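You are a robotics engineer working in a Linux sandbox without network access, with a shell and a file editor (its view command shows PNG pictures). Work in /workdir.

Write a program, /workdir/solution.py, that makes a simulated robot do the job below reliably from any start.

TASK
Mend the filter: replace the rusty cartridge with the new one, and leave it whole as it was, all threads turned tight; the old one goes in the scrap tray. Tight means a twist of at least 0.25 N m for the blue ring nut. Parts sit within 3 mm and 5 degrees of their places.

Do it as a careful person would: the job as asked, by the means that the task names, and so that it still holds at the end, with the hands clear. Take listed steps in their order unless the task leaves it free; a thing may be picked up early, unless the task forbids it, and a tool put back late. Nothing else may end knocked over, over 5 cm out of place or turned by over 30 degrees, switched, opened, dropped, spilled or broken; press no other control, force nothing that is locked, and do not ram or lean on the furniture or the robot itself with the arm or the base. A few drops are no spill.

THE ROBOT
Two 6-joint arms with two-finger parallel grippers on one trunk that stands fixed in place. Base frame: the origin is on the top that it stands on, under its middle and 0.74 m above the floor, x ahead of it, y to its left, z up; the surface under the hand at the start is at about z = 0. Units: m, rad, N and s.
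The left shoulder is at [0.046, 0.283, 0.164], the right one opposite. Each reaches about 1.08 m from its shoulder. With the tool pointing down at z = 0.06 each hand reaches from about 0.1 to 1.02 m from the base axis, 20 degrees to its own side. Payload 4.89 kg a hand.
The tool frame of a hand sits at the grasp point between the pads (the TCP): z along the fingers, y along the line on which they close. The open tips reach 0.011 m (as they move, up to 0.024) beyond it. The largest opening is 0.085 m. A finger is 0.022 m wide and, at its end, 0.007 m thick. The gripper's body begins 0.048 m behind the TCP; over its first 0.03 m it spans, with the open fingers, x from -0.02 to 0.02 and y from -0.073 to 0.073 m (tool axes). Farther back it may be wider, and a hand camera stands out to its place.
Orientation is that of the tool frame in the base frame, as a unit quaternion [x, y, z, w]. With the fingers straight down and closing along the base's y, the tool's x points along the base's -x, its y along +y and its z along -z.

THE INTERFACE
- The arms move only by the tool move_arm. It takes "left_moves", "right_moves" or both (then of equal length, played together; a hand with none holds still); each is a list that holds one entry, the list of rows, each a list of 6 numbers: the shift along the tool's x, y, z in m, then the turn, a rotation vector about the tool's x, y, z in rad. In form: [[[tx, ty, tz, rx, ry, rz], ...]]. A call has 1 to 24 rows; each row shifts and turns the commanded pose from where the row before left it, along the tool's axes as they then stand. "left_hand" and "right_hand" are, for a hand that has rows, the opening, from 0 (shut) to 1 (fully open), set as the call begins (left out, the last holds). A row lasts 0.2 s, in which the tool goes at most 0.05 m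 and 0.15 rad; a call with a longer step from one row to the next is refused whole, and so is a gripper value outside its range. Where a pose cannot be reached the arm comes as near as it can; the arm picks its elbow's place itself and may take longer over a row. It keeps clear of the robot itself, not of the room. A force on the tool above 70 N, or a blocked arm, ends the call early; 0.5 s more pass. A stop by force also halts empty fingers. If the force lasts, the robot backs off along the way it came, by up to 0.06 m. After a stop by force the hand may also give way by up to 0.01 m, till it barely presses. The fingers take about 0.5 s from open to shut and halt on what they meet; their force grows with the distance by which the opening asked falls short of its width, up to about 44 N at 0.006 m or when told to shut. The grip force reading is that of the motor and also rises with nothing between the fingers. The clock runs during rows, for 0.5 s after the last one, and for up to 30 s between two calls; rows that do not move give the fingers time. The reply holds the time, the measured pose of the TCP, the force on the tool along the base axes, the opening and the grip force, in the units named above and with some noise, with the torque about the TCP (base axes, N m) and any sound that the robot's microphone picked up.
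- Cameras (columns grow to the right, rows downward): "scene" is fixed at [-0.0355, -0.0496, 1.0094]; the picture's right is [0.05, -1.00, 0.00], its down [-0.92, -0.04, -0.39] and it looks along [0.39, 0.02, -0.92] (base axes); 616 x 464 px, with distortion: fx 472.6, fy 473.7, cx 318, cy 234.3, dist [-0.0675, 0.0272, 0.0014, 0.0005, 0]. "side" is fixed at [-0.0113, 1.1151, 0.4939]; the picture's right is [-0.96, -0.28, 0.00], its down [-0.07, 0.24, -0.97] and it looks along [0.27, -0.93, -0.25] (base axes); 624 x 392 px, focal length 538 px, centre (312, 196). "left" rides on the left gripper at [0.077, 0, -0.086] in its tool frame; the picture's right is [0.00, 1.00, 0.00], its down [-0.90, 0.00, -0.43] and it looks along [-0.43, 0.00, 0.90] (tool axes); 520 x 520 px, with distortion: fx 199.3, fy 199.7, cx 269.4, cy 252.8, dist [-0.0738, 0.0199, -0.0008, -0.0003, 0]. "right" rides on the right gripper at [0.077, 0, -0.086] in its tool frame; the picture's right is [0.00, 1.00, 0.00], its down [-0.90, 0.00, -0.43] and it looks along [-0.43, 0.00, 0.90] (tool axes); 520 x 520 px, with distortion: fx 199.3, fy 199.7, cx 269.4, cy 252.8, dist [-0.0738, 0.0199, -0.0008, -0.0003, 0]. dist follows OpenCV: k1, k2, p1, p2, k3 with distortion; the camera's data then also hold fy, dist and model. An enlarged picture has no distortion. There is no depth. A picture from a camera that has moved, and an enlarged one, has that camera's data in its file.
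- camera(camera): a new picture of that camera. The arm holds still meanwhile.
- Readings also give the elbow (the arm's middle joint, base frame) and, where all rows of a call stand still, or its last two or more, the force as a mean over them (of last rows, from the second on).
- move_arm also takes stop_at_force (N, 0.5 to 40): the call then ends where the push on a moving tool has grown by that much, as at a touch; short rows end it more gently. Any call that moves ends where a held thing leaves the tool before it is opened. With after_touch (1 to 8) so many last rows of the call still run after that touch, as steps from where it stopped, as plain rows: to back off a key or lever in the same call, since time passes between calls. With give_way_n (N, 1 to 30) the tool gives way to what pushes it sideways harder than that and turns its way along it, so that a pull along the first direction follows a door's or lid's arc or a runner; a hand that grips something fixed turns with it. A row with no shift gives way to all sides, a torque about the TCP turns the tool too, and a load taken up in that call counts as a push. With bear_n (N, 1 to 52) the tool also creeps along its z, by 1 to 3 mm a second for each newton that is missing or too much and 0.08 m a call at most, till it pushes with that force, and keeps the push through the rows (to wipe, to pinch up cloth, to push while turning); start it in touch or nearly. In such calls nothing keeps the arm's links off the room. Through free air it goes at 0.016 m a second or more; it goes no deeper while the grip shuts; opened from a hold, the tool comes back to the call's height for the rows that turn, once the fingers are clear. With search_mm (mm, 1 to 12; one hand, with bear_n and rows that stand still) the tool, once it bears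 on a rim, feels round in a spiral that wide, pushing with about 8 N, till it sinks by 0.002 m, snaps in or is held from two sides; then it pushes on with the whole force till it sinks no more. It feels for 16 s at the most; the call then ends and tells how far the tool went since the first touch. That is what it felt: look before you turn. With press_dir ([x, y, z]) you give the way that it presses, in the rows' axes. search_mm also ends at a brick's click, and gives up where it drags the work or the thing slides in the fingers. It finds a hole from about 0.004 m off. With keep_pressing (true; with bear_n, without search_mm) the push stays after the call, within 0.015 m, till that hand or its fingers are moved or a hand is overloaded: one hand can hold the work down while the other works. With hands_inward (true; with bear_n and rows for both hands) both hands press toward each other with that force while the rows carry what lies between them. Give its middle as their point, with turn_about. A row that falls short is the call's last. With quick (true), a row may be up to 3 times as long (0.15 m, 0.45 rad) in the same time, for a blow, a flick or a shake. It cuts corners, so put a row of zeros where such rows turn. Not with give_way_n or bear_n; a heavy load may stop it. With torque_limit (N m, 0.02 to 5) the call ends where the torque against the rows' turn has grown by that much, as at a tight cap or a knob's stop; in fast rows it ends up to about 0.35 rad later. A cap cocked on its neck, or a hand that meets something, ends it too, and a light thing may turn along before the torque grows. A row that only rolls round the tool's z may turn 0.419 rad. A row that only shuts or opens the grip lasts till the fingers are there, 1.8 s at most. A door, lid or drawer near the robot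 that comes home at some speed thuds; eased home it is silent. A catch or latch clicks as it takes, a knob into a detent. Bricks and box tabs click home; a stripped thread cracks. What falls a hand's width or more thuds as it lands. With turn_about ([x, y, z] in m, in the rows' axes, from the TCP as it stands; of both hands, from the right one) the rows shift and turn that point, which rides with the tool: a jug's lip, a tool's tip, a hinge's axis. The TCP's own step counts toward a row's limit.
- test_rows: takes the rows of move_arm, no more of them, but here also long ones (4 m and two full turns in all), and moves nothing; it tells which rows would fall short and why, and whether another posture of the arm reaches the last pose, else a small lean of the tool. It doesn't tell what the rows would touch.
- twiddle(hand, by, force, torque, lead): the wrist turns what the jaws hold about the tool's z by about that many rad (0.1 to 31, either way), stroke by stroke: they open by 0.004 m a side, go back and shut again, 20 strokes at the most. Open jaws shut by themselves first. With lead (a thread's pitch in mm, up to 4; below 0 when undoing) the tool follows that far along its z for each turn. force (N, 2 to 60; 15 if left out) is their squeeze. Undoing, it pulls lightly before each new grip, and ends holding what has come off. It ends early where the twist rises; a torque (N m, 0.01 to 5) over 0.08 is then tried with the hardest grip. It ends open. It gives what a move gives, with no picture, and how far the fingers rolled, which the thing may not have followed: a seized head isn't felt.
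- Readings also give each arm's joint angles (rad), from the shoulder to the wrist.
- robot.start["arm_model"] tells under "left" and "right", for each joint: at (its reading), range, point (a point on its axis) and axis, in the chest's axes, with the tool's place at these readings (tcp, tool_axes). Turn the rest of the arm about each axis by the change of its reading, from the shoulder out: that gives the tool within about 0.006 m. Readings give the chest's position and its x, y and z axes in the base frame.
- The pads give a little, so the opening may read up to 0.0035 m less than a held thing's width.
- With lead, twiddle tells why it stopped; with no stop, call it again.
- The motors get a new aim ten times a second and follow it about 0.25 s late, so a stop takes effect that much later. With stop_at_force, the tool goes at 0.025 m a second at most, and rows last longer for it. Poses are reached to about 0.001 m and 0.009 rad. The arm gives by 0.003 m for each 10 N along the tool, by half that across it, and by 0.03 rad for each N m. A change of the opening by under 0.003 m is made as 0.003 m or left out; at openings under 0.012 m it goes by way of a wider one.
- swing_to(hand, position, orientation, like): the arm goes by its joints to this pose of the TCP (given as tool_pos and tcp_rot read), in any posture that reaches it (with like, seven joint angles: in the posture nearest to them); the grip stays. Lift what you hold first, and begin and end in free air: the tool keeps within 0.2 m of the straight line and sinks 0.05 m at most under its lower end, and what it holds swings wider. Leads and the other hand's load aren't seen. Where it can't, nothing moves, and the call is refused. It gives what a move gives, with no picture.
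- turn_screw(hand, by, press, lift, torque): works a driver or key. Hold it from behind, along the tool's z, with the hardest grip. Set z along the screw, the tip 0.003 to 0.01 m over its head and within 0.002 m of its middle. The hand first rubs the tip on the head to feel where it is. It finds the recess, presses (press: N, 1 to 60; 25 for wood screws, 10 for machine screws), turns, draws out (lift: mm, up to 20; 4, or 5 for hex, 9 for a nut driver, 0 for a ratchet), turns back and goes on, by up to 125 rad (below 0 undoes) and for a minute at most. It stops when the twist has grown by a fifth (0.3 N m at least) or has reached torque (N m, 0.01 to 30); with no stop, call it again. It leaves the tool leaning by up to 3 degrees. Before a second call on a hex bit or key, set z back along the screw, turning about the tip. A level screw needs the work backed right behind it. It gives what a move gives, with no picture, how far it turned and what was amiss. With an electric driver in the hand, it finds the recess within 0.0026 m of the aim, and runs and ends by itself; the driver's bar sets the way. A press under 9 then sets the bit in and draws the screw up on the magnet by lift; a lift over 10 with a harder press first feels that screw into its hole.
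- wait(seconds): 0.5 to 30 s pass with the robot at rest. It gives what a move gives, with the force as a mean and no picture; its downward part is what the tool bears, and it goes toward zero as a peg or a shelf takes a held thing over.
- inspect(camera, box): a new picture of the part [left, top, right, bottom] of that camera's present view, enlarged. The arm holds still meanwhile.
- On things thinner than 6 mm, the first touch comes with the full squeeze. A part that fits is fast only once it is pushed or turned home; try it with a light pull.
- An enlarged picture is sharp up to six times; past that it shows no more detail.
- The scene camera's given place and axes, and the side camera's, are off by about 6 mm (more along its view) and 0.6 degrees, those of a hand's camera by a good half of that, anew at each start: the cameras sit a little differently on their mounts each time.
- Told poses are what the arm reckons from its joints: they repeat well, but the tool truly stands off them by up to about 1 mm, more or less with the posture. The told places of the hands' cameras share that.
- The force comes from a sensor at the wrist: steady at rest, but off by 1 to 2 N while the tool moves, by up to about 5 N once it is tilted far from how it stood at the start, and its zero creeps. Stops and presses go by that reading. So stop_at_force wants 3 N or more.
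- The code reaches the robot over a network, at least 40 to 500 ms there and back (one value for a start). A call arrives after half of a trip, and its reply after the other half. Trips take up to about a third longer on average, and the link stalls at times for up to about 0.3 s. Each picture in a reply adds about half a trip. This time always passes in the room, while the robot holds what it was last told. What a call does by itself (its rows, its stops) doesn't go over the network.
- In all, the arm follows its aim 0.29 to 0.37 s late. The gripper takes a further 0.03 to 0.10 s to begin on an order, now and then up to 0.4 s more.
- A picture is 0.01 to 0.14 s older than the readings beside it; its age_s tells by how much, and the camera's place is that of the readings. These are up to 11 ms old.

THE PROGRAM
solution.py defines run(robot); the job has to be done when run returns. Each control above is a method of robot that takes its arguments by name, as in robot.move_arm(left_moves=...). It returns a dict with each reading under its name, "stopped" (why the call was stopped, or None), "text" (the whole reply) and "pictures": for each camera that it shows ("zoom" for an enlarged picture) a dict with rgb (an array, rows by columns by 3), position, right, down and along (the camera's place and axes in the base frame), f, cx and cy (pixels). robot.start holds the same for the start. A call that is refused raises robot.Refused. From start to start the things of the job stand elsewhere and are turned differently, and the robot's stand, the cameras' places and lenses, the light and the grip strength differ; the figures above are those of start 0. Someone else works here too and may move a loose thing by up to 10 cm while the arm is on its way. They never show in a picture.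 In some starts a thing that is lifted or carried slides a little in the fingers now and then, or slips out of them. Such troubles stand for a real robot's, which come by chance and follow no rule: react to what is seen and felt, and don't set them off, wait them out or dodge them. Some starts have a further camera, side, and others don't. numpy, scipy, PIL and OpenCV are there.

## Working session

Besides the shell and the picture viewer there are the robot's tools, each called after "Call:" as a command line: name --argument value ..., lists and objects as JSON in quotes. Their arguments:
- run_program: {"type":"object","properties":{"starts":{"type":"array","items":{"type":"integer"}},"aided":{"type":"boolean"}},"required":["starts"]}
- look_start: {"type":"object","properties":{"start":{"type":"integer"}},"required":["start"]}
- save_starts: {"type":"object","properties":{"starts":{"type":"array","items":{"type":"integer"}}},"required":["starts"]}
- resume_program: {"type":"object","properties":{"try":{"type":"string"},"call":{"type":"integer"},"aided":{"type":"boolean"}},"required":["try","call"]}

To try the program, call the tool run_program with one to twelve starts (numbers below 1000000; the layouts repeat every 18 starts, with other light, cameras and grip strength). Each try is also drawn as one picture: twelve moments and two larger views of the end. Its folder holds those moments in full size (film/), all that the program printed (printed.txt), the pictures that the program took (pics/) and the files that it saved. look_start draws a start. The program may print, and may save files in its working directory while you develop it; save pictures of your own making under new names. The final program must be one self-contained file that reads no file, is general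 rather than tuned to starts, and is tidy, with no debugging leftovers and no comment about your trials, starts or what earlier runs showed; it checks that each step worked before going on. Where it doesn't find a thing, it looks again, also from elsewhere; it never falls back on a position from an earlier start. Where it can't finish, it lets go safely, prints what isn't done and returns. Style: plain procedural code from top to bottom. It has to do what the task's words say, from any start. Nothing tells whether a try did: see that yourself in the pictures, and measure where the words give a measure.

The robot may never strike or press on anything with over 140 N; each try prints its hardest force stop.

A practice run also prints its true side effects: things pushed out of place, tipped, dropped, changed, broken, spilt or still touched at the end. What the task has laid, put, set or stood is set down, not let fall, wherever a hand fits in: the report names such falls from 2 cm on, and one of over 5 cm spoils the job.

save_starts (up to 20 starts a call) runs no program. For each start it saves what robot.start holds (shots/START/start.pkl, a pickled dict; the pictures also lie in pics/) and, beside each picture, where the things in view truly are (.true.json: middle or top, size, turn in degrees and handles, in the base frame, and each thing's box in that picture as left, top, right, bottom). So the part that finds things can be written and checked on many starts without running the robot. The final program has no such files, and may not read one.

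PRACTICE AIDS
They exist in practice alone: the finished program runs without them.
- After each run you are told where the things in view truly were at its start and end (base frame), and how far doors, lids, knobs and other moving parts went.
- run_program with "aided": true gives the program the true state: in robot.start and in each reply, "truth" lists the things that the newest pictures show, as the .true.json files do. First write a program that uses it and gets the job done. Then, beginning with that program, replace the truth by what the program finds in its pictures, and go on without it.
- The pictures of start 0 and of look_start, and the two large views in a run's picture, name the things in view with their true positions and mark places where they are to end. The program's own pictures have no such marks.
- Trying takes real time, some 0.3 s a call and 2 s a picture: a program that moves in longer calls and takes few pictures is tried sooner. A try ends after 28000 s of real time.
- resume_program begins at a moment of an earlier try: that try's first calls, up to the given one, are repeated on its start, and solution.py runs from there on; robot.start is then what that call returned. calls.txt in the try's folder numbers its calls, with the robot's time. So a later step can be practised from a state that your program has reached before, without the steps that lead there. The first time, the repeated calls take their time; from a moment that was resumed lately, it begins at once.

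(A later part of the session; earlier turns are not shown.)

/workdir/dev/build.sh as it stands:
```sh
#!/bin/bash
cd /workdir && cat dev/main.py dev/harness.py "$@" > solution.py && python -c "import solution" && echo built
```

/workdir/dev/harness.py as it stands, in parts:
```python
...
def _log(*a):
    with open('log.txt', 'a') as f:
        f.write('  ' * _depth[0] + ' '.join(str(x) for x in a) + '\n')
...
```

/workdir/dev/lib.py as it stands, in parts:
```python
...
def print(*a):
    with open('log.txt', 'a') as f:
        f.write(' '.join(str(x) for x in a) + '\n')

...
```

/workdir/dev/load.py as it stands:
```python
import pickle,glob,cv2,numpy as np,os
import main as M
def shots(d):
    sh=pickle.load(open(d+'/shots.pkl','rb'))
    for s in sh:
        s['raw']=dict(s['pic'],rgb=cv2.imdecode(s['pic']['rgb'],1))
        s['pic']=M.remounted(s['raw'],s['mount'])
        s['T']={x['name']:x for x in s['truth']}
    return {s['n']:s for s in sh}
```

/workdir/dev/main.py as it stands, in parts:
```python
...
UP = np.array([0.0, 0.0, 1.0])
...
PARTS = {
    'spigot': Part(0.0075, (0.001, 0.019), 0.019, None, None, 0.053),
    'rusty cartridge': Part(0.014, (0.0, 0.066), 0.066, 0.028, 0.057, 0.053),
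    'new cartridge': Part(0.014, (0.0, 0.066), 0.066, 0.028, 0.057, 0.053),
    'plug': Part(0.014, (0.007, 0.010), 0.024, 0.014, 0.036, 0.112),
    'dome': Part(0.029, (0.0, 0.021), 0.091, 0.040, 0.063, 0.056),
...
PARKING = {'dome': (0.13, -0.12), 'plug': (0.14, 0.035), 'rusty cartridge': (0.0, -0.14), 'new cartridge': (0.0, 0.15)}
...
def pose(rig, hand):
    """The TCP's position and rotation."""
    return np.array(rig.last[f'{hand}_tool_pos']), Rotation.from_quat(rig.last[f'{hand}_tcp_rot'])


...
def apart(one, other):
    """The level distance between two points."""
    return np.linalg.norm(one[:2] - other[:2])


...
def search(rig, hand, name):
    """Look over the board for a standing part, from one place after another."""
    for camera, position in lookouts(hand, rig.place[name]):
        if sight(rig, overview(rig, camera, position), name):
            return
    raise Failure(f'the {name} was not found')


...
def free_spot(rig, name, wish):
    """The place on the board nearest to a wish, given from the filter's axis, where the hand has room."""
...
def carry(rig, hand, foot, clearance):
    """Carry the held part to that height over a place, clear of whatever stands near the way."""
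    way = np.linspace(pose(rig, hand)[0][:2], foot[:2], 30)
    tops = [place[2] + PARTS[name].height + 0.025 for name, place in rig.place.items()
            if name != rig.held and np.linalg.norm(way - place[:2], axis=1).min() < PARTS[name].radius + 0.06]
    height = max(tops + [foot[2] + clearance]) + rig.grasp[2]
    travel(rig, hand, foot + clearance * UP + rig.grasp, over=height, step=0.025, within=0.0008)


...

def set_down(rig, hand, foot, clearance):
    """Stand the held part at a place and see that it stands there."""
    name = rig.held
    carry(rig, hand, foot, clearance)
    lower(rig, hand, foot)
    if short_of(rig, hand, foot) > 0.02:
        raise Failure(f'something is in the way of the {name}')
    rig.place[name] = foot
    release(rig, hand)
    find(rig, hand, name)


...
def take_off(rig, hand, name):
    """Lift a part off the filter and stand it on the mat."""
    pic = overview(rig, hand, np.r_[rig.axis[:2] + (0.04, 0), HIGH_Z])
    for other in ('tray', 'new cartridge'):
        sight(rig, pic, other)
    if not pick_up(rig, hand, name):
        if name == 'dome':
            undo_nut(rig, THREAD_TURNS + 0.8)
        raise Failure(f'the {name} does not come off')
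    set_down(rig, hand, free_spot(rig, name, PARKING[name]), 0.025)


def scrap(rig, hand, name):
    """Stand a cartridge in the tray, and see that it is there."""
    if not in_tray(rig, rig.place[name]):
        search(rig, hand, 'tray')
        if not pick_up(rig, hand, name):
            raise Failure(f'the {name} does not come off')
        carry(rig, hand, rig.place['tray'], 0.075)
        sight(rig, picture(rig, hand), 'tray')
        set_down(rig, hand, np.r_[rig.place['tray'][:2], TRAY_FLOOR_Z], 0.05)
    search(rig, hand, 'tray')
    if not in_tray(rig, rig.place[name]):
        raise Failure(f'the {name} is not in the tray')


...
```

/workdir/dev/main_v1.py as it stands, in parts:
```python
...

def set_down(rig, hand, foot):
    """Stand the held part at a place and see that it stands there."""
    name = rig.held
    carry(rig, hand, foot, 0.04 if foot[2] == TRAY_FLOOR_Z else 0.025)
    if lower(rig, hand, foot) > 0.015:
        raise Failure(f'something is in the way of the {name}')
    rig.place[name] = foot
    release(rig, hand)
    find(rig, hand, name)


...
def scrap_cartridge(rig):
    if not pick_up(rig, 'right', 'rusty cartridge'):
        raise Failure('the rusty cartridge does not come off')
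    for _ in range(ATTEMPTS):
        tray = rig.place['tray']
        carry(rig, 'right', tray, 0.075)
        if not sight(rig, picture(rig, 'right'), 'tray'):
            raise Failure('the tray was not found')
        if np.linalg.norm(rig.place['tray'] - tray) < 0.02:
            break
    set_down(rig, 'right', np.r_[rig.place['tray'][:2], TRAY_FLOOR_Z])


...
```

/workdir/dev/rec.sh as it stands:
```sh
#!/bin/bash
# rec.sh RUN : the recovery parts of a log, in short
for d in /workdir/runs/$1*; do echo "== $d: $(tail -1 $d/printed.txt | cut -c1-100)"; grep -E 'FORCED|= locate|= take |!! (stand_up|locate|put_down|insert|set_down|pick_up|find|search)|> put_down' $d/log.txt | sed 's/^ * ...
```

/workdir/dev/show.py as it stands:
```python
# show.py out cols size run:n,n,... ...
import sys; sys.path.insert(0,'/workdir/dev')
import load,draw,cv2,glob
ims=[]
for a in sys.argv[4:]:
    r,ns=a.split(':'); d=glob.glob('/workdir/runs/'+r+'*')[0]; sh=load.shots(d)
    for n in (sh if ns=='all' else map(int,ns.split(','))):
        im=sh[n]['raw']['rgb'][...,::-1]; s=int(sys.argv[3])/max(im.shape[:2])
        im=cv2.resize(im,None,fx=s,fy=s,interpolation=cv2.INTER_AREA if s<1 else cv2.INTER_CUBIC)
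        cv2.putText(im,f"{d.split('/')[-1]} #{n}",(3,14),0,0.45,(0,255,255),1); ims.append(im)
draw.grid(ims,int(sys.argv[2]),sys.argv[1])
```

Call:
run_program --starts '[56,59,64,65,66,67,68,69,70,71]' --aided true

```text
start 56: the program ran to its end; ended at 1067 s after 522 calls; force stops 0; side effects: none; picture: runs/028_start56/film.png
truly, at the start (base frame, m): new cartridge middle [0.246, 0.184, 0.045], turned -30.0 degrees; red end plug middle [0.3, -0.045, 0.124], turned -90.0 degrees; clear filter dome middle [0.3, -0.045, 0.1], turned -90.0 degrees; blue ring nut middle [0.3, -0.045, 0.058], turned -90.0 degrees; rusty cartridge middle [0.3, -0.045, 0.086], turned -90.0 degrees; scrap tray top [0.305, -0.27, 0.016], turned -90.0 degrees; water filter leaflet middle [0.622, -0.045, 0.133], turned -90.0 degrees; scrap tray middle [0.305, -0.27, 0.027], turned -90.0 degrees; water filter work board middle [0.35, -0.045, 0.011], turned -90.0 degrees; brass filter head middle [0.3, -0.045, 0.042], turned -90.0 degrees
truly, at the end (base frame, m): new cartridge middle [0.3, -0.044, 0.086], turned -30.0 degrees; red end plug middle [0.301, -0.044, 0.124], turned -82.0 degrees; clear filter dome middle [0.3, -0.045, 0.099], turned -98.0 degrees; blue ring nut middle [0.3, -0.044, 0.058], turned 45.0 degrees; rusty cartridge middle [0.306, -0.268, 0.049], turned 84.0 degrees; scrap tray top [0.305, -0.269, 0.016], turned -90.0 degrees; scrap tray middle [0.305, -0.269, 0.027], turned -90.0 degrees
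Trouble: the dome slipped out of the fingers
Trouble: the rusty cartridge slipped out of the fingers
Trouble: the plug does not go into its place
Trouble: the dome slipped out of the fingers

start 59: the program ran to its end; ended at 915 s after 476 calls; force stops 0; side effects: none; picture: runs/028_start59/film.png
truly, at the start (base frame, m): new cartridge middle [0.21, 0.172, 0.045], turned 16.0 degrees; red end plug middle [0.25, -0.045, 0.124], turned -90.0 degrees; clear filter dome middle [0.25, -0.045, 0.1], turned -90.0 degrees; blue ring nut middle [0.25, -0.045, 0.058], turned -90.0 degrees; rusty cartridge middle [0.25, -0.045, 0.086], turned -90.0 degrees; scrap tray top [0.255, -0.27, 0.016], turned -90.0 degrees; water filter leaflet middle [0.572, -0.045, 0.133], turned -90.0 degrees; scrap tray middle [0.255, -0.27, 0.027], turned -90.0 degrees
truly, at the end (base frame, m): new cartridge middle [0.25, -0.045, 0.086], turned 2.0 degrees; red end plug middle [0.25, -0.045, 0.124], turned -91.0 degrees; clear filter dome middle [0.25, -0.045, 0.1], turned 19.0 degrees; blue ring nut middle [0.25, -0.045, 0.058], turned 165.0 degrees; rusty cartridge middle [0.265, -0.271, 0.049], turned -90.0 degrees; scrap tray top [0.255, -0.27, 0.016], turned -90.0 degrees; boot dryer key middle [0.586, 0.69, 0.19], slid to -0.0 (shut 0.0, open 0.004); scrap tray middle [0.255, -0.27, 0.027], turned -90.0 degrees
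truly, parts that move: boot dryer key slides from 0 (shut) to 4 (open) mm: -0 at the start, -0 to -0 on the way, -0 at the end
Trouble: the new cartridge slipped out of the fingers
Trouble: the dome slipped out of the fingers

start 64: the program ran to its end; ended at 1127 s after 529 calls; force stops 0; side effects: none; picture: runs/028_start64/film.png
truly, at the start (base frame, m): new cartridge middle [0.263, 0.248, 0.045], turned -66.0 degrees; red end plug middle [0.3, 0.055, 0.124], turned -90.0 degrees; clear filter dome middle [0.3, 0.055, 0.1], turned -90.0 degrees; blue ring nut middle [0.3, 0.055, 0.058], turned -90.0 degrees; rusty cartridge middle [0.3, 0.055, 0.086], turned -90.0 degrees; scrap tray top [0.305, -0.17, 0.016], turned -90.0 degrees; water filter leaflet middle [0.622, 0.055, 0.133], turned -90.0 degrees; scrap tray middle [0.305, -0.17, 0.027], turned -90.0 degrees
truly, at the end (base frame, m): new cartridge middle [0.3, 0.055, 0.086], turned 73.0 degrees; red end plug middle [0.301, 0.054, 0.124], turned -84.0 degrees; clear filter dome middle [0.3, 0.054, 0.099], turned 43.0 degrees; blue ring nut middle [0.3, 0.055, 0.058], turned -174.0 degrees; rusty cartridge middle [0.313, -0.172, 0.049], turned -90.0 degrees; scrap tray top [0.305, -0.17, 0.016], turned -90.0 degrees; scrap tray middle [0.305, -0.17, 0.027], turned -90.0 degrees
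Trouble: the new cartridge slipped out of the fingers
Trouble: the plug does not go into its place
Trouble: the dome slipped out of the fingers

start 65: the program ran to its end; ended at 520 s after 269 calls; force stops 0; side effects: inlet fresh on the floor; picture: runs/028_start65/film.png
truly, at the start (base frame, m): new cartridge middle [0.245, 0.198, 0.045], turned 157.0 degrees; red end plug middle [0.3, 0.005, 0.124], turned -90.0 degrees; clear filter dome middle [0.3, 0.005, 0.1], turned -90.0 degrees; blue ring nut middle [0.3, 0.005, 0.058], turned -90.0 degrees; rusty cartridge middle [0.3, 0.005, 0.086], turned -90.0 degrees; scrap tray top [0.305, -0.22, 0.016], turned -90.0 degrees; water filter leaflet middle [0.622, 0.005, 0.133], turned -90.0 degrees; scrap tray middle [0.305, -0.22, 0.027], turned -90.0 degrees; water filter work board middle [0.35, 0.005, 0.011], turned -90.0 degrees; brass filter head middle [0.3, 0.005, 0.042], turned -90.0 degrees
truly, at the end (base frame, m): new cartridge middle [0.057, -0.159, -0.726], turned -112.0 degrees; red end plug middle [0.44, 0.039, 0.024], turned -89.0 degrees; clear filter dome middle [0.43, -0.114, 0.058], turned -89.0 degrees; blue ring nut middle [0.43, -0.114, 0.023], turned -39.0 degrees; rusty cartridge middle [0.314, -0.221, 0.049], turned -89.0 degrees; scrap tray top [0.305, -0.22, 0.016], turned -90.0 degrees; scrap tray middle [0.305, -0.22, 0.027], turned -90.0 degrees
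Trouble: the new cartridge slipped out of the fingers
Trouble: the new cartridge was not found
Trouble: the new cartridge was not found
Trouble: the new cartridge was not found
Trouble: the new cartridge was not found
Not done: fit the new cartridge; fit the plug; fit the dome; screw the ring nut tight

start 66: the program ran to its end; ended at 707 s after 333 calls; force stops 0; side effects: none; picture: runs/028_start66/film.png
truly, at the start (base frame, m): new cartridge middle [0.263, 0.178, 0.045], turned -99.0 degrees; red end plug middle [0.3, 0.005, 0.124], turned -90.0 degrees; clear filter dome middle [0.3, 0.005, 0.1], turned -90.0 degrees; blue ring nut middle [0.3, 0.005, 0.058], turned -90.0 degrees; rusty cartridge middle [0.3, 0.005, 0.086], turned -90.0 degrees; scrap tray top [0.305, -0.22, 0.016], turned -90.0 degrees; water filter leaflet middle [0.628, -0.012, 0.133], turned -89.0 degrees; scrap tray middle [0.305, -0.22, 0.027], turned -90.0 degrees
truly, at the end (base frame, m): new cartridge middle [0.299, 0.005, 0.086], turned -103.0 degrees; red end plug middle [0.299, 0.005, 0.124], turned -91.0 degrees; clear filter dome middle [0.3, 0.005, 0.1], turned -93.0 degrees; blue ring nut middle [0.3, 0.005, 0.058], turned 46.0 degrees; rusty cartridge middle [0.314, -0.22, 0.049], turned -89.0 degrees; scrap tray top [0.305, -0.22, 0.016], turned -90.0 degrees; scrap tray middle [0.305, -0.22, 0.027], turned -90.0 degrees; boot dryer key middle [0.636, 0.74, 0.19], slid to -0.0 (shut 0.0, open 0.004)
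truly, parts that move: boot dryer key slides from 0 (shut) to 4 (open) mm: -0 at the start, -0 to -0 on the way, -0 at the end

start 67: the program ran to its end; ended at 469 s after 296 calls; force stops 0; side effects: inlet rusty on the floor; picture: runs/028_start67/film.png
truly, at the start (base frame, m): new cartridge middle [0.248, 0.223, 0.045], turned -148.0 degrees; red end plug middle [0.25, -0.045, 0.124], turned -90.0 degrees; clear filter dome middle [0.25, -0.045, 0.1], turned -90.0 degrees; blue ring nut middle [0.25, -0.045, 0.058], turned -90.0 degrees; rusty cartridge middle [0.25, -0.045, 0.086], turned -90.0 degrees; scrap tray top [0.255, -0.27, 0.016], turned -90.0 degrees; water filter leaflet middle [0.581, -0.01, 0.133], turned -90.0 degrees; scrap tray middle [0.255, -0.27, 0.027], turned -90.0 degrees
truly, at the end (base frame, m): new cartridge middle [0.248, 0.223, 0.045], turned -148.0 degrees; red end plug middle [0.389, -0.009, 0.024], turned -83.0 degrees; clear filter dome middle [0.38, -0.164, 0.058], turned 45.0 degrees; blue ring nut middle [0.38, -0.164, 0.023], turned 101.0 degrees; rusty cartridge middle [-0.646, -0.099, -0.726], turned 3.0 degrees; scrap tray top [0.255, -0.27, 0.016], turned -90.0 degrees; scrap tray middle [0.255, -0.27, 0.027], turned -90.0 degrees
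Trouble: the dome slipped out of the fingers
Trouble: the rusty cartridge slipped out of the fingers
Trouble: the rusty cartridge was not found
Trouble: the rusty cartridge was not found
Trouble: the rusty cartridge was not found
Trouble: the rusty cartridge was not found
Not done: put the rusty cartridge in the tray; fit the new cartridge; fit the plug; fit the dome; screw the ring nut tight

start 68: the program ran to its end; ended at 906 s after 475 calls; force stops 0; side effects: none; picture: runs/028_start68/film.png
truly, at the start (base frame, m): new cartridge middle [0.249, 0.212, 0.045], turned 101.0 degrees; red end plug middle [0.3, 0.005, 0.124], turned -90.0 degrees; clear filter dome middle [0.3, 0.005, 0.1], turned -90.0 degrees; blue ring nut middle [0.3, 0.005, 0.058], turned -90.0 degrees; rusty cartridge middle [0.3, 0.005, 0.086], turned -90.0 degrees; scrap tray top [0.305, -0.22, 0.016], turned -90.0 degrees; water filter leaflet middle [0.628, 0.005, 0.133], turned -89.0 degrees; water filter work board middle [0.35, 0.005, 0.011], turned -90.0 degrees; brass filter head middle [0.3, 0.005, 0.042], turned -90.0 degrees; scrap tray middle [0.305, -0.22, 0.027], turned -90.0 degrees
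truly, at the end (base frame, m): new cartridge middle [0.3, 0.005, 0.086], turned -177.0 degrees; red end plug middle [0.3, 0.004, 0.124], turned -116.0 degrees; clear filter dome middle [0.299, 0.005, 0.1], turned -109.0 degrees; blue ring nut middle [0.3, 0.005, 0.058], turned 16.0 degrees; rusty cartridge middle [0.312, -0.221, 0.049], turned -90.0 degrees; scrap tray top [0.305, -0.22, 0.016], turned -90.0 degrees; scrap tray middle [0.305, -0.22, 0.027], turned -90.0 degrees
Trouble: the plug slipped out of the fingers
Trouble: the new cartridge slipped out of the fingers
Trouble: the dome slipped out of the fingers

start 69: the program ran to its end; ended at 1090 s after 507 calls; force stops 0; side effects: none; picture: runs/028_start69/film.png
truly, at the start (base frame, m): new cartridge middle [0.226, 0.263, 0.045], turned -131.0 degrees; red end plug middle [0.3, 0.005, 0.124], turned -90.0 degrees; clear filter dome middle [0.3, 0.005, 0.1], turned -90.0 degrees; blue ring nut middle [0.3, 0.005, 0.058], turned -90.0 degrees; rusty cartridge middle [0.3, 0.005, 0.086], turned -90.0 degrees; scrap tray top [0.305, -0.22, 0.016], turned -90.0 degrees; water filter leaflet middle [0.622, 0.005, 0.133], turned -90.0 degrees; scrap tray middle [0.305, -0.22, 0.027], turned -90.0 degrees; water filter work board middle [0.35, 0.005, 0.011], turned -90.0 degrees; brass filter head middle [0.3, 0.005, 0.042], turned -90.0 degrees
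truly, at the end (base frame, m): new cartridge middle [0.299, 0.004, 0.086], turned -139.0 degrees; red end plug middle [0.298, 0.004, 0.124], turned -83.0 degrees; clear filter dome middle [0.299, 0.005, 0.099], turned 17.0 degrees; blue ring nut middle [0.299, 0.005, 0.058], turned 153.0 degrees; rusty cartridge middle [0.313, -0.218, 0.03], turned -90.0 degrees; scrap tray top [0.304, -0.22, 0.016], turned -90.0 degrees; scrap tray middle [0.304, -0.22, 0.027], turned -90.0 degrees
Trouble: the dome slipped out of the fingers
Trouble: the rusty cartridge slipped out of the fingers
Trouble: the new cartridge slipped out of the fingers
Trouble: the plug does not go into its place
Trouble: the dome does not go into its place

start 70: the program ran to its end; ended at 322 s after 184 calls; force stops 0; side effects: none; picture: runs/028_start70/film.png
truly, at the start (base frame, m): new cartridge middle [0.242, 0.205, 0.045], turned 97.0 degrees; red end plug middle [0.25, 0.055, 0.124], turned -90.0 degrees; clear filter dome middle [0.25, 0.055, 0.1], turned -90.0 degrees; blue ring nut middle [0.25, 0.055, 0.058], turned -90.0 degrees; rusty cartridge middle [0.25, 0.055, 0.086], turned -90.0 degrees; scrap tray top [0.255, -0.17, 0.016], turned -90.0 degrees; water filter leaflet middle [0.574, 0.05, 0.133], turned -90.0 degrees; scrap tray middle [0.255, -0.17, 0.027], turned -90.0 degrees; water filter work board middle [0.3, 0.055, 0.011], turned -90.0 degrees; brass filter head middle [0.25, 0.055, 0.042], turned -90.0 degrees
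truly, at the end (base frame, m): new cartridge middle [0.242, 0.205, 0.045], turned 97.0 degrees; red end plug middle [0.25, 0.055, 0.124], turned -89.0 degrees; clear filter dome middle [0.458, 0.045, 0.036], turned 166.0 degrees; blue ring nut middle [0.465, 0.084, 0.042], turned 85.0 degrees; rusty cartridge middle [0.25, 0.055, 0.086], turned -90.0 degrees; scrap tray top [0.255, -0.17, 0.016], turned -90.0 degrees; scrap tray middle [0.255, -0.17, 0.027], turned -90.0 degrees
Trouble: the dome slipped out of the fingers
Trouble: the dome is not in the ring nut
Trouble: the dome is not in the ring nut
Trouble: the dome is not in the ring nut
Trouble: the dome is not in the ring nut
Not done: take off the dome; take off the plug; put the rusty cartridge in the tray; fit the new cartridge; fit the plug; fit the dome; screw the ring nut tight

start 71: the program ran to its end; ended at 819 s after 389 calls; force stops 0; side effects: none; picture: runs/028_start71/film.png
truly, at the start (base frame, m): new cartridge middle [0.226, 0.193, 0.045], turned 16.0 degrees; red end plug middle [0.3, 0.005, 0.124], turned -90.0 degrees; clear filter dome middle [0.3, 0.005, 0.1], turned -90.0 degrees; blue ring nut middle [0.3, 0.005, 0.058], turned -90.0 degrees; rusty cartridge middle [0.3, 0.005, 0.086], turned -90.0 degrees; scrap tray top [0.305, -0.22, 0.016], turned -90.0 degrees; water filter leaflet middle [0.624, 0.015, 0.133], turned -90.0 degrees; scrap tray middle [0.305, -0.22, 0.027], turned -90.0 degrees; water filter work board middle [0.35, 0.005, 0.011], turned -90.0 degrees; brass filter head middle [0.3, 0.005, 0.042], turned -90.0 degrees
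truly, at the end (base frame, m): new cartridge middle [0.301, 0.004, 0.086], turned 15.0 degrees; red end plug middle [0.3, 0.004, 0.124], turned -70.0 degrees; clear filter dome middle [0.465, -0.114, 0.059], turned -84.0 degrees; blue ring nut middle [0.481, -0.115, 0.035], turned 9.0 degrees; rusty cartridge middle [0.315, -0.221, 0.03], turned 90.0 degrees; scrap tray top [0.305, -0.22, 0.016], turned -90.0 degrees; scrap tray middle [0.305, -0.22, 0.027], turned -90.0 degrees
Trouble: the rusty cartridge slipped out of the fingers
Trouble: the new cartridge does not go into its place
Trouble: there is nothing under the dome
Trouble: there is no room to grip the dome
Trouble: the dome was not gripped
Trouble: the dome was not gripped
Trouble: the dome was not gripped
Not done: fit the dome; screw the ring nut tight
```

```bash
cd /workdir; L=runs/028_start71/log.txt; n=$(grep -n 'fit_part right dome' $L | head -1 | cut -d: -f1); sed -n "$n,\$p" $L | sed 's/^ *//; s/ cartridge//g' | sed -E 's/; (red|rusty|water|scrap) \[[^;]*//g' | grep -v '^= \(spot\|fit_outl\)' | cut -c1-330 | head -52
```

```text
> fit_part right dome
> find right plug
#278 t602 r 2 [0.2997 0.0041 0.1858] R[-0.1 0.0 0.0] F [-0.2 -0.4 0.2] Tz 0.0 w 0.0335 gf 0.1  
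#279 inspect {'camera': 'right', 'box': [206, 202, 324, 320]} new [0.3, 0.004, 0.086] 0; clear [0.431, -0.114, 0.058] 0; blue [0.43, -0.114, 0.023] 0; brass [0.299, 0.004, 0.042] 0
= find right plug -> [0.3002 0.0035 0.1120]
> pick_up right dome
> find right dome
#280 t604 r 5 [0.4314 -0.1150 0.1896] R[0.1 0.1 0.0] F [-0.6 0.2 -0.5] Tz -0.01 w 0.0335 gf 0.0  
#281 t606 r 2 [0.4302 -0.1142 0.1530] R[0.1 0.0 0.0] F [-0.8 0.0 -0.1] Tz 0.0 w 0.0335 gf 0.1  
#282 inspect {'camera': 'right', 'box': [207, 178, 325, 296]} new [0.3, 0.004, 0.086] 0; clear [0.431, -0.114, 0.058] 0; blue [0.43, -0.114, 0.023] 0; brass [0.299, 0.004, 0.042] 0
= find right dome -> [0.4303 -0.1145 0.0120]
#283 t607 r 2 [0.4300 -0.1142 0.1379] R[0.0 0.0 0.0] F [-1.2 -0.9 -0.1] Tz -0.01 w 0.0656 gf 0.0 {'right_hand': 0.765} 
#284 t612 r 17 [0.4305 -0.1141 0.0756] R[0.1 0.0 0.0] F [-0.4 -0.3 0.4] Tz -0.01 w 0.0656 gf 0.0 {'stop_at_force': 6} 
#285 t614 r 4 [0.4304 -0.1142 0.0758] R[0.1 0.0 0.0] F [-0.4 -0.2 0.5] Tz 0.0 w 0.04 gf 24.8 {'right_hand': 0.4} 
#286 t616 r 5 [0.4298 -0.1142 0.0904] R[0.1 0.0 0.0] F [0.4 0.4 -1.8] Tz -0.01 w 0.04 gf 24.3 {'stop_at_force': 6} 
= pick_up right dome -> True
> insert right plug
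#287 t619 r 7 [0.4302 -0.1141 0.2245] R[0.1 -0.1 -0.0] F [0.4 0.0 -1.3] Tz -0.02 w 0.04 gf 24.3  
#288 t622 r 9 [0.3011 0.0030 0.2249] R[0.0 -0.3 0.0] F [2.0 -0.3 0.8] Tz -0.02 w 0.04 gf 24.1  
#289 t623 r 2 [0.2997 0.0037 0.2251] R[0.1 0.2 0.0] F [1.2 -0.2 0.6] Tz -0.01 w 0.04 gf 23.7  
= short_of right [0.3002 0.0035 0.0560] -> 0.1053
#290 t626 r 24 [0.3002 0.0034 0.1829] R[0.1 0.1 0.0] F [0.3 0.4 -0.8] Tz -0.01 w 0.04 gf 23.7 {'stop_at_force': 4} ["stopped in row 13 (right hand): the force on the tool changed by as much as was asked; the commanded pose now lies on the row's line, as far along as "]
truth new [0.297, 0.005, 0.087] 6; clear [0.32, 0.004, 0.138] 37; blue [0.344, 0.004, 0.105] 37; brass [0.299, 0.004, 0.042] 0
= short_of right [0.3002 0.0035 0.0560] -> 0.0631
#291 t636 r 4 [0.3185 -0.0003 0.1379] R[-0.6 -2.9 -0.2] F [3.6 0.1 0.5] Tz 0.0 w 0.04 gf 23.7 {'bear_n': 8, 'search_mm': 4} ['the right tool went since the first touch: [0.0177, -0.0037, -0.042]']
= short_of right [0.3002 0.0035 0.0560] -> 0.0181
= short_of right [0.3002 0.0035 0.0560] -> 0.0181
#292 t638 r 8 [0.3196 -0.0001 0.1124] R[-0.6 -3.1 -0.2] F [4.9 0.1 1.6] Tz 0.0 w 0.04 gf 24.3 {'stop_at_force': 4} 
!! insert Failure('there is nothing under the dome')
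!! fit_part Failure('there is nothing under the dome')
> let_go 
#293 t640 r 5 [0.3182 -0.0005 0.1254] R[-0.6 -2.9 -0.2] F [2.2 -0.6 -1.9] Tz -0.02 w 0.04 gf 23.8 {'stop_at_force': 6} 
= free_spot dome (0.1300, -0.1200) -> [0.4352 -0.1165 0.0120]
> put_down right [0.4352 -0.1165 0.0120] R[-0.6 -2.9 -0.2]
#294 t642 r 6 [0.3171 0.0000 0.2502] R[-0.6 -2.8 -0.2] F [0.4 0.0 -1.8] Tz -0.02 w 0.04 gf 23.9  
#295 t645 r 8 [0.4356 -0.1161 0.2514] R[-0.8 -2.9 -0.1] F [0.2 -0.1 -1.2] Tz -0.03 w 0.04 gf 23.5  
#296 t647 r 6 [0.4348 -0.1168 0.1319] R[-0.5 -3.1 -0.2] F [0.2 0.6 -0.9] Tz -0.01 w 0.04 gf 23.5  
#297 t650 r 24 [0.4356 -0.1162 0.1000] R[-0.6 -3.2 -0.2] F [-0.2 0.5 0.4] Tz -0.01 w 0.04 gf 24.1 {'stop_at_force': 4} ["stopped in row 10 (right hand): the force on the tool changed by as much as was asked; the commanded pose now lies on the row's line, as far along as "]
truth new [0.301, 0.004, 0.086] 0; clear [0.459, -0.117, 0.058] 43; blue [0.477, -0.117, 0.038] 37; brass [0.3, 0.004, 0.042] 0
> release right
#298 t652 r 3 [0.4356 -0.1162 0.0999] R[-0.6 -3.2 -0.2] F [0.2 0.3 -0.7] Tz 0.0 w 0.06 gf 0.0 {'right_hand': 0.706} 
#299 t654 r 5 [0.4325 -0.1157 0.1596] R[-0.6 -3.2 -0.2] F [-0.1 0.1 -1.0] Tz -0.01 w 0.06 gf 0.1  
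#300 t655 r 2 [0.4325 -0.1157 0.1595] R[-0.6 -3.2 -0.2] F [0.6 -0.3 -1.5] Tz -0.02 w 0.0748 gf 0.0 {'right_hand': 0.882} 
#301 t657 r 5 [0.4323 -0.1158 0.2505] R[-0.5 -3.2 -0.2] F [-0.7 0.1 -0.7] Tz -0.03 w 0.0748 gf 0.1  
> recover right dome
> locate right dome
#302 t659 r 3 [0.4332 -0.1160 0.2999] R[-0.5 -3.2 -0.2] F [0.7 0.4 -1.0] Tz -0.02 w 0.0748 gf 0.1  
#303 t660 r 2 [0.4757 -0.1165 0.2995] R[-0.3 0.2 -0.1] F [-0.6 0.7 0.0] Tz -0.02 w 0.0848 gf 0.1 {'right_hand': 1.0} 
#304 camera {'camera': 'right'} new [0.301, 0.004, 0.086] 0; clear [0.459, -0.113, 0.057] 43; blue [0.477, -0.115, 0.038] 37; brass [0.3, 0.004, 0.042] 0
> standing right dome
#305 t663 r 6 [0.2990 0.0029 0.3005] R[0.3 -0.0 0.1] F [0.4 -0.4 0.4] Tz 0.01 w 0.0848 gf 0.0  
#306 t664 r 4 [0.3000 0.0037 0.1903] R[0.3 -0.0 0.2] F [-0.1 -0.3 0.1] Tz -0.01 w 0.0848 gf 0.0  
```

```bash
cd /workdir; cat > dev/ins3.py <<'E'
import glob,re,sys
below=sys.argv[1]
for f in sorted(glob.glob('/workdir/runs/02[3-9]_start*/log.txt')):
    L=[l.strip() for l in open(f)]
    for i,s in enumerate(L):
        if s.startswith('> insert') and s.split()[2]==below:
            out=[]
            for t in L[i+1:i+40]:
                if t.startswith('FORCED'): out.append(t.split()[1])
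                if t.startswith('#') and 'stopped in row' in t:
                    m=re.search(r'\[(\S+ \S+ \S+)\] R.* F \[(.*?)\] .* gf (\S+)',t); out.append(f"tcp[{m[1]}] F[{m[2]}] gf{m[3]}")
                if t.startswith('truth'):
                    out.append(' '.join(x.strip() for x in t[6:].split(';') if x.strip().startswith(tuple(sys.argv[2:]))))
                    break
                if t.startswith(('> release','!!')): break
            if 'DROP' not in out: print(f.split('/')[-2],*out)
E
python dev/ins3.py plug clear red | sed 's/0\.\([0-9]\)/.\1/g; s/,//g'
```

```text
(no output)
```

```bash
cd /workdir; sed -i 's/s.split()\[2\]==below/s.split()[3]==below/' dev/ins3.py; python dev/ins3.py plug clear red | sed 's/0\.\([0-9]\)/.\1/g; s/,//g'
```

```text
024_start42 tcp[.3015 .0054 .1172] F[.0 -.4 .5] gf26.5 red [.3 .005 .124] 0 clear [.301 .005 .1] 0
024_start44 tcp[.3009 .0057 .1812] F[.2 .5 -1.1] gf24.9 red [.3 .005 .124] 1 clear [.302 .006 .164] 4
024_start45 tcp[.3005 .0040 .1172] F[-.2 .3 .8] gf16.4 red [.3 .005 .124] 0 clear [.3 .004 .1] 0
024_start48 SLIDE tcp[.2995 .0025 .1816] F[-.5 .8 .1] gf18.8 red [.3 .003 .124] 0 clear [.3 .003 .164] 0
026_start43 SLIDE tcp[.2515 .0548 .1817] F[.3 .2 -.6] gf26.1 red [.25 .055 .124] 0 clear [.252 .055 .164] 3
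026_start46 SLIDE tcp[.2995 .0545 .1170] F[-.1 .7 1.2] gf18.2 red [.3 .054 .124] 0 clear [.3 .054 .1] 0
026_start49 tcp[.2508 -.0457 .1164] F[-1.2 1.3 -.4] gf17.9 red [.251 -.046 .124] 0 clear [.251 -.046 .1] 0
026_start52 tcp[.2501 .0563 .1824] F[-.8 -.1 1.0] gf31.7 red [.25 .056 .124] 0 clear [.25 .057 .165] 0
026_start53 tcp[.2985 .0058 .1255] F[-1.1 .5 -1.5] gf17.3 red [.299 .005 .124] 0 clear [.3 .005 .107] 0
026_start55 tcp[.3003 .0045 .1817] F[.2 -.7 1.0] gf38.5 red [.3 .005 .124] 0 clear [.301 .005 .165] 0
027_start53 tcp[.3004 .0086 .1810] F[-1.3 -.4 1.0] gf17.4 red [.3 .007 .124] 0 clear [.301 .008 .164] 1
027_start58 tcp[.3005 .0554 .1170] F[.6 -.4 .8] gf26.7 red [.299 .056 .124] 0 clear [.3 .056 .1] 0
027_start62 tcp[.2999 .0052 .1245] F[-.4 .0 -1.4] gf18.0 red [.3 .005 .124] 0 clear [.301 .005 .107] 0
028_start56 tcp[.3012 -.0432 .1207] F[.2 -2.8 1.2] gf17.4 red [.3 -.044 .124] 0 clear [.3 -.043 .103] 1
028_start59 tcp[.2515 -.0458 .1180] F[-.4 -.3 .5] gf18.0 red [.25 -.045 .124] 0 clear [.251 -.046 .1] 0
028_start64 tcp[.3010 .0538 .1168] F[-.1 .4 .4] gf21.0 red [.301 .054 .124] 0 clear [.301 .054 .1] 0
028_start66 tcp[.3007 .0058 .1176] F[.4 -.1 1.8] gf19.4 red [.3 .005 .124] 0 clear [.3 .006 .1] 0
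028_start69 tcp[.3009 .0052 .1323] F[.5 -.5 .4] gf2.8 red [.3 .006 .124] 0 clear [.3 .005 .1] 0
028_start71 tcp[.3002 .0034 .1829] F[.3 .4 -.8] gf23.7 red [.292 .005 .125] 7 clear [.32 .004 .138] 37
```

```bash
cd /workdir/dev; grep -E "camera \{|inspect \{" ../runs/028_start71/log.txt | sed -n '/#304/,$p' | sed -E 's/; (red|rusty|water|scrap|brass) \[[^;]*//g; s/^ *//' | cut -c1-170 | head -10; ./rec.sh 028_start71 | tail -12; ./rec.sh 028_start69 | tail -8; grep -E "camera \{|inspect \{" ../runs/028_start70/log.txt | tail -4 | cut -c1-50
```

```text
#304 camera {'camera': 'right'} new [0.301, 0.004, 0.086] 0; clear [0.459, -0.113, 0.057] 43; blue [0.477, -0.115, 0.038] 37
#307 inspect {'camera': 'right', 'box': [205, 178, 326, 300]} new [0.301, 0.004, 0.086] 0; clear [0.459, -0.113, 0.057] 43; blue [0.477, -0.115, 0.038] 37
#310 inspect {'camera': 'right', 'box': [231, 72, 404, 246]} new [0.301, 0.004, 0.086] 0; clear [0.459, -0.113, 0.057] 43; blue [0.477, -0.115, 0.038] 37
#312 inspect {'camera': 'right', 'box': [188, 122, 347, 280]} new [0.301, 0.004, 0.086] 0; clear [0.459, -0.113, 0.057] 43; blue [0.477, -0.115, 0.038] 37
#314 inspect {'camera': 'right', 'box': [130, 74, 304, 247]} new [0.301, 0.004, 0.086] 0; clear [0.459, -0.113, 0.057] 43; blue [0.477, -0.115, 0.038] 37
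#327 camera {'camera': 'right'} new [0.301, 0.004, 0.086] 0; clear [0.459, -0.113, 0.057] 43; blue [0.477, -0.115, 0.038] 37
#330 inspect {'camera': 'right', 'box': [206, 179, 327, 300]} new [0.301, 0.004, 0.086] 0; clear [0.459, -0.113, 0.057] 43; blue [0.477, -0.115, 0.038] 37
#333 inspect {'camera': 'right', 'box': [230, 74, 403, 247]} new [0.301, 0.004, 0.086] 0; clear [0.459, -0.113, 0.057] 43; blue [0.477, -0.115, 0.038] 37
#335 inspect {'camera': 'right', 'box': [188, 123, 346, 281]} new [0.301, 0.004, 0.086] 0; clear [0.459, -0.113, 0.057] 43; blue [0.477, -0.115, 0.038] 37
#337 inspect {'camera': 'right', 'box': [130, 71, 304, 245]} new [0.301, 0.004, 0.086] 0; clear [0.459, -0.113, 0.057] 43; blue [0.477, -0.115, 0.038] 37
= locate left new -> ([0.299 0.156 0.012], [up])
!! insert ('there is nothing under the dome')
> put_down right [0.435 -0.116 0.012] R[-0.6 -2.9 -0.2]
= locate right dome -> ([0.412 -0.113 0.046], [0.988 -0.015 -0.149])
= take right dome [0.488 -0.114 0.035] 0.040 [0.988 -0.015 -0.149] -0.349 -> False
!! stand_up ('there is no room to grip the dome')
= locate right dome -> ([0.503 -0.116 0.046], [-0.987 0.056 -0.149])
!! stand_up ('the dome was not gripped')
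= locate right dome -> ([0.508 -0.116 0.046], [-0.987 0.043 -0.149])
!! stand_up ('the dome was not gripped')
= locate right dome -> ([0.509 -0.115 0.046], [-0.988 0.010 -0.149])
!! stand_up ('the dome was not gripped')
= locate left new -> ([0.301 0.004 0.053], [up])
FORCED WRONG PLACE plug
FORCED SLIDE plug True
!! insert ('the plug does not go into its place')
> put_down right [0.438 0.040 0.012] R[0.6 0.1 0.3]
= locate right plug -> ([0.437 0.040 0.011], [up])
!! insert ('the dome does not go into its place')
= locate right dome -> ([0.298 0.004 0.056], [up])
      #173 inspect {'camera': 'right', 'box': [207
    #176 inspect {'camera': 'right', 'box': [233, 
    #178 inspect {'camera': 'right', 'box': [190, 
    #180 inspect {'camera': 'right', 'box': [132, 
```

```bash
cd /workdir/dev; python show.py ../m1.png 3 380 028_start71:310,312,314 028_start70:176,178,180
```

```text
(no output)
```

View /workdir/m1.png

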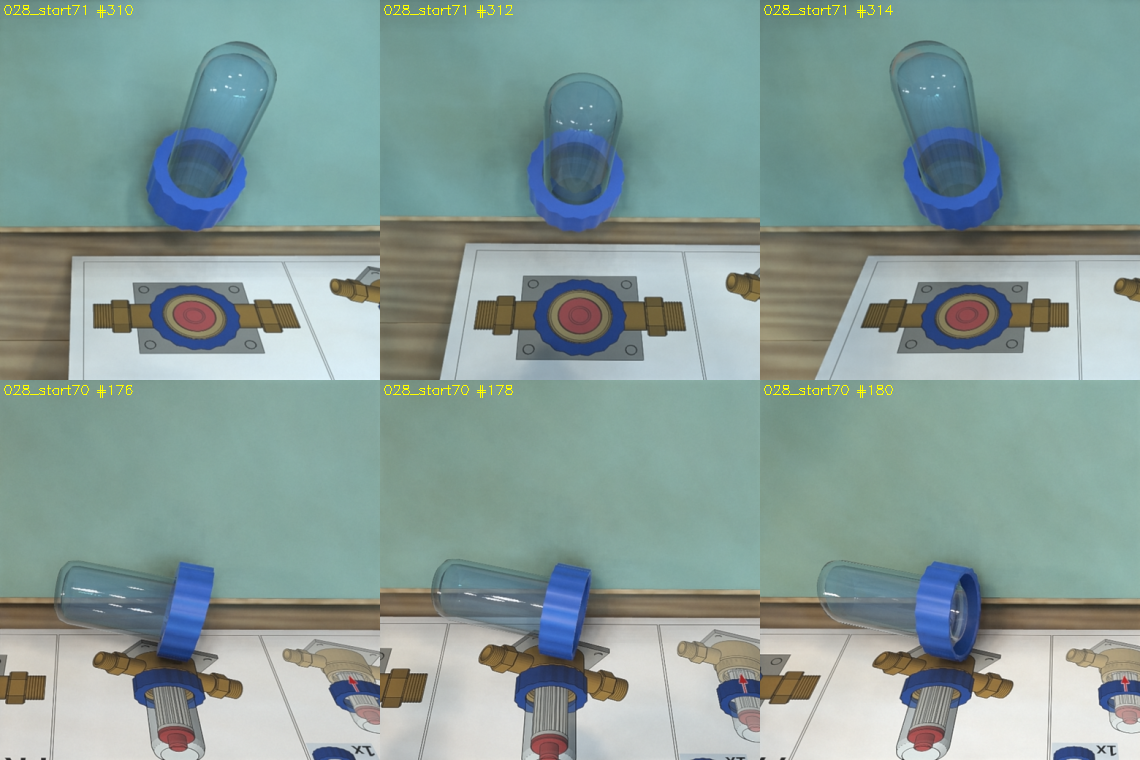

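```bash
cd /workdir; grep -h -B3 '= fit_patches.* dome' runs/02[4-8]_*/log.txt | grep -E 'inspect|fit_patches' | sed -E 's/^ *#[0-9]+ inspect.*(clear \[[^;]*; blue \[[^;]*).*/\1/; s/^ *= fit_patches.*-> //' | awk '/^clear/{t=$0;next} /^\(/{print t, " FIT ", $0}' | sed 's/0\.\([0-9]\)/.\1/g; s/,//g' | awk '{k=$2$3$4; if(!(k in s)){s[k]=1; print}}' | cut -c1-130
```

```text
clear [.425 -.103 .037] 98; blue [.396 -.083 .041] 90  FIT  ([.4051 -.0900 .0382] [-.8293 .5588 .0000])
clear [.429 -.117 .058] 0; blue [.429 -.117 .023] 0  FIT  ([.4291 -.1173 .0266] [.0000 -.0000 -1.0000])
clear [.332 -.008 .152] 39; blue [.309 .002 .12] 39  FIT  ([.3029 .0041 .1103] [.6026 -.2642 .7530])
clear [.332 -.009 .152] 39; blue [.309 .002 .12] 39  FIT  ([.3030 .0043 .1101] [.6046 -.2632 .7518])
clear [.368 -.146 .037] 98; blue [.34 -.124 .041] 91  FIT  ([.3494 -.1309 .0408] [-.7940 .6079 -.0000])
clear [.383 -.171 .058] 0; blue [.383 -.171 .023] 0  FIT  ([.3833 -.1710 .0311] [.0000 .0000 -1.0000])
clear [.333 -.007 .152] 39; blue [.309 .001 .12] 39  FIT  ([.3020 .0035 .1111] [.6247 -.2153 .7506])
clear [.434 -.118 .058] 0; blue [.433 -.118 .023] 0  FIT  ([.4337 -.1179 .0289] [.0000 -.0000 -1.0000])
clear [.3 .005 .1] 0; blue [.3 .005 .066] 0  FIT  ([.2950 .0059 .0535] [.5998 -.0924 .7948])
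clear [.343 -.128 .04] 104; blue [.34 -.126 .043] 118  FIT  ([.3343 -.1201 .0468] [.6772 -.6045 -.4195])
clear [.385 -.171 .058] 0; blue [.385 -.171 .023] 0  FIT  ([.3866 -.1718 .0304] [.0000 -.0000 -1.0000])
clear [.432 -.115 .1] 0; blue [.431 -.115 .066] 0  FIT  ([.4387 -.1143 .0682] [-.6034 .0485 -.7959])
clear [.267 -.009 .154] 24; blue [.255 .001 .116] 24  FIT  ([.2590 -.0021 .1228] [-.3987 .3530 -.8464])
clear [.4 -.15 .058] 0; blue [.4 -.15 .023] 0  FIT  ([.4004 -.1498 .0298] [-.0000 -.0000 -1.0000])
clear [.325 -.019 .152] 39; blue [.307 -.001 .12] 39  FIT  ([.3126 -.0061 .1266] [-.4768 .4349 -.7638])
clear [.434 -.117 .058] 0; blue [.434 -.117 .023] 0  FIT  ([.4345 -.1171 .0299] [.0033 .0002 -1.0000])
clear [.409 -.108 .042] 107; blue [.414 -.11 .042] 121  FIT  ([.4055 -.1068 .0469] [.8570 -.2174 -.4672])
clear [.409 -.107 .042] 107; blue [.414 -.109 .042] 121  FIT  ([.4052 -.1055 .0472] [.8642 -.2068 -.4587])
clear [.387 -.042 .051] 124; blue [.397 -.057 .023] 180  FIT  ([.4031 -.0476 -.0130] [-.2021 -.9794 -.0000])
clear [.387 -.043 .051] 120; blue [.397 -.058 .023] 180  FIT  ([.4193 -.0546 -.0128] [-.9933 -.0400 .1080])
clear [.368 -.02 .04] 104; blue [.366 -.02 .043] 119  FIT  ([.3573 -.0170 .0467] [.8477 -.3112 -.4296])
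clear [.39 -.085 .058] 0; blue [.39 -.085 .023] 0  FIT  ([.3897 -.0852 .0301] [.0000 -.0000 -1.0000])
clear [.415 -.14 .037] 99; blue [.386 -.122 .041] 90  FIT  ([.3955 -.1266 .0400] [-.8586 .5125 -.0078])
clear [.454 -.324 .058] 0; blue [.454 -.323 .023] 0  FIT  ([.4546 -.3224 .0298] [-.0000 -.0000 -1.0000])
clear [.369 -.108 .058] 1; blue [.368 -.107 .027] 9  FIT  ([.3690 -.1068 .0328] [.0000 -.0000 -1.0000])
clear [.431 -.163 .058] 0; blue [.432 -.162 .023] 0  FIT  ([.4321 -.1612 .0291] [.0000 -.0000 -1.0000])
clear [.371 -.124 .041] 105; blue [.371 -.125 .043] 118  FIT  ([.3806 -.1297 .0366] [-.8210 .3813 .4250])
clear [.396 -.197 .058] 0; blue [.396 -.198 .023] 0  FIT  ([.3972 -.1979 .0268] [-.0000 .0000 -1.0000])
clear [.421 -.043 .037] 98; blue [.39 -.026 .041] 90  FIT  ([.3815 -.0216 .0398] [.8829 -.4696 .0070])
clear [.438 -.073 .058] 0; blue [.438 -.072 .023] 0  FIT  ([.4379 -.0727 .0299] [.0000 -.0000 -1.0000])
clear [.27 -.058 .154] 26; blue [.255 -.05 .117] 26  FIT  ([.2607 -.0524 .1225] [-.4021 .2440 -.8825])
clear [.396 -.185 .058] 0; blue [.396 -.185 .023] 0  FIT  ([.3977 -.1855 .0273] [-.0000 .0000 -1.0000])
clear [.417 -.058 .039] 104; blue [.413 -.057 .043] 118  FIT  ([.4039 -.0540 .0465] [.8822 -.2329 -.4092])
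clear [.449 -.281 .058] 0; blue [.449 -.281 .023] 0  FIT  ([.4490 -.2803 .0290] [.0000 -.0000 -1.0000])
clear [.458 .045 .036] 98; blue [.465 .084 .042] 98  FIT  ([.4363 .0839 -.0105] [.9995 .0004 .0316])
clear [.459 -.113 .057] 43; blue [.477 -.115 .038] 37  FIT  ([.4686 -.1146 .0443] [.7769 -.0120 -.6295])
clear [.463 -.113 .058] 38; blue [.48 -.115 .036] 32  FIT  ([.4905 -.1160 .0411] [-.8660 .0381 -.4985])
clear [.464 -.114 .058] 37; blue [.481 -.115 .036] 30  FIT  ([.4913 -.1157 .0403] [-.8687 .0090 -.4953])
```

```bash
cd /workdir; python - <<'E'
p='dev/main.py'
s=open(p).read()
def rep(a,b):
    global s
    assert s.count(a)==1,(s.count(a),a)
    s=s.replace(a,b)
rep('''    """Carry the held part to that height over a place, clear of whatever stands near the way."""
    way = np.linspace(pose(rig, hand)[0][:2], foot[:2], 30)
    tops = [place[2] + PARTS[name].height + 0.025 for name, place in rig.place.items()
''','''    """Carry the held part to that height over a place, clear of what stands near the way even if it has slid."""
    way = np.linspace(pose(rig, hand)[0][:2], foot[:2], 30)
    margin = max(0.025, PARTS[rig.held].height - 0.042)
    tops = [place[2] + PARTS[name].height + margin for name, place in rig.place.items()
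''')
rep('''def set_down(rig, hand, foot, clearance):
    """Stand the held part at a place and see that it stands there."""
    name = rig.held
    carry(rig, hand, foot, clearance)
''','''def set_down(rig, hand, foot):
    """Stand the held part at a place and see that it stands there."""
    name = rig.held
    carry(rig, hand, foot, 0.05)
''')
rep("set_down(rig, hand, free_spot(rig, name, PARKING[name]), 0.025)","set_down(rig, hand, free_spot(rig, name, PARKING[name]))")
rep("TRAY_FLOOR_Z], 0.05)","TRAY_FLOOR_Z])")
open(p,'w').write(s)
E
cat > dev/force2.py <<'E'


# ---- dev: grip parts higher than believed, as after a slide in the fingers
_done = set()
_rng = []
_pick_up = pick_up
def pick_up(rig, hand, name):
    if not _rng:
        _rng.append(np.random.default_rng(int(1e4 * rig.robot.start['left_tool_pos'][0])))
    key = (name, apart(rig.place[name], rig.axis) > 0.03)
    part, slide = PARTS[name], 0.0
    if key not in _done:
        _done.add(key)
        if _rng[0].random() < 0.65:
            slide = _rng[0].uniform(0.25, 1) * {'dome': 0.034, 'plug': 0.007}.get(name, 0.018)
            _log('FORCED SLIDE', name, round(slide, 4))
    PARTS[name] = part._replace(grip=part.grip + slide)
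    try:
        out = _pick_up(rig, hand, name)
    finally:
        PARTS[name] = part
    rig.grasp = rig.grasp - slide * UP
    return out
E
dev/build.sh dev/force2.py
```

```text
built
```

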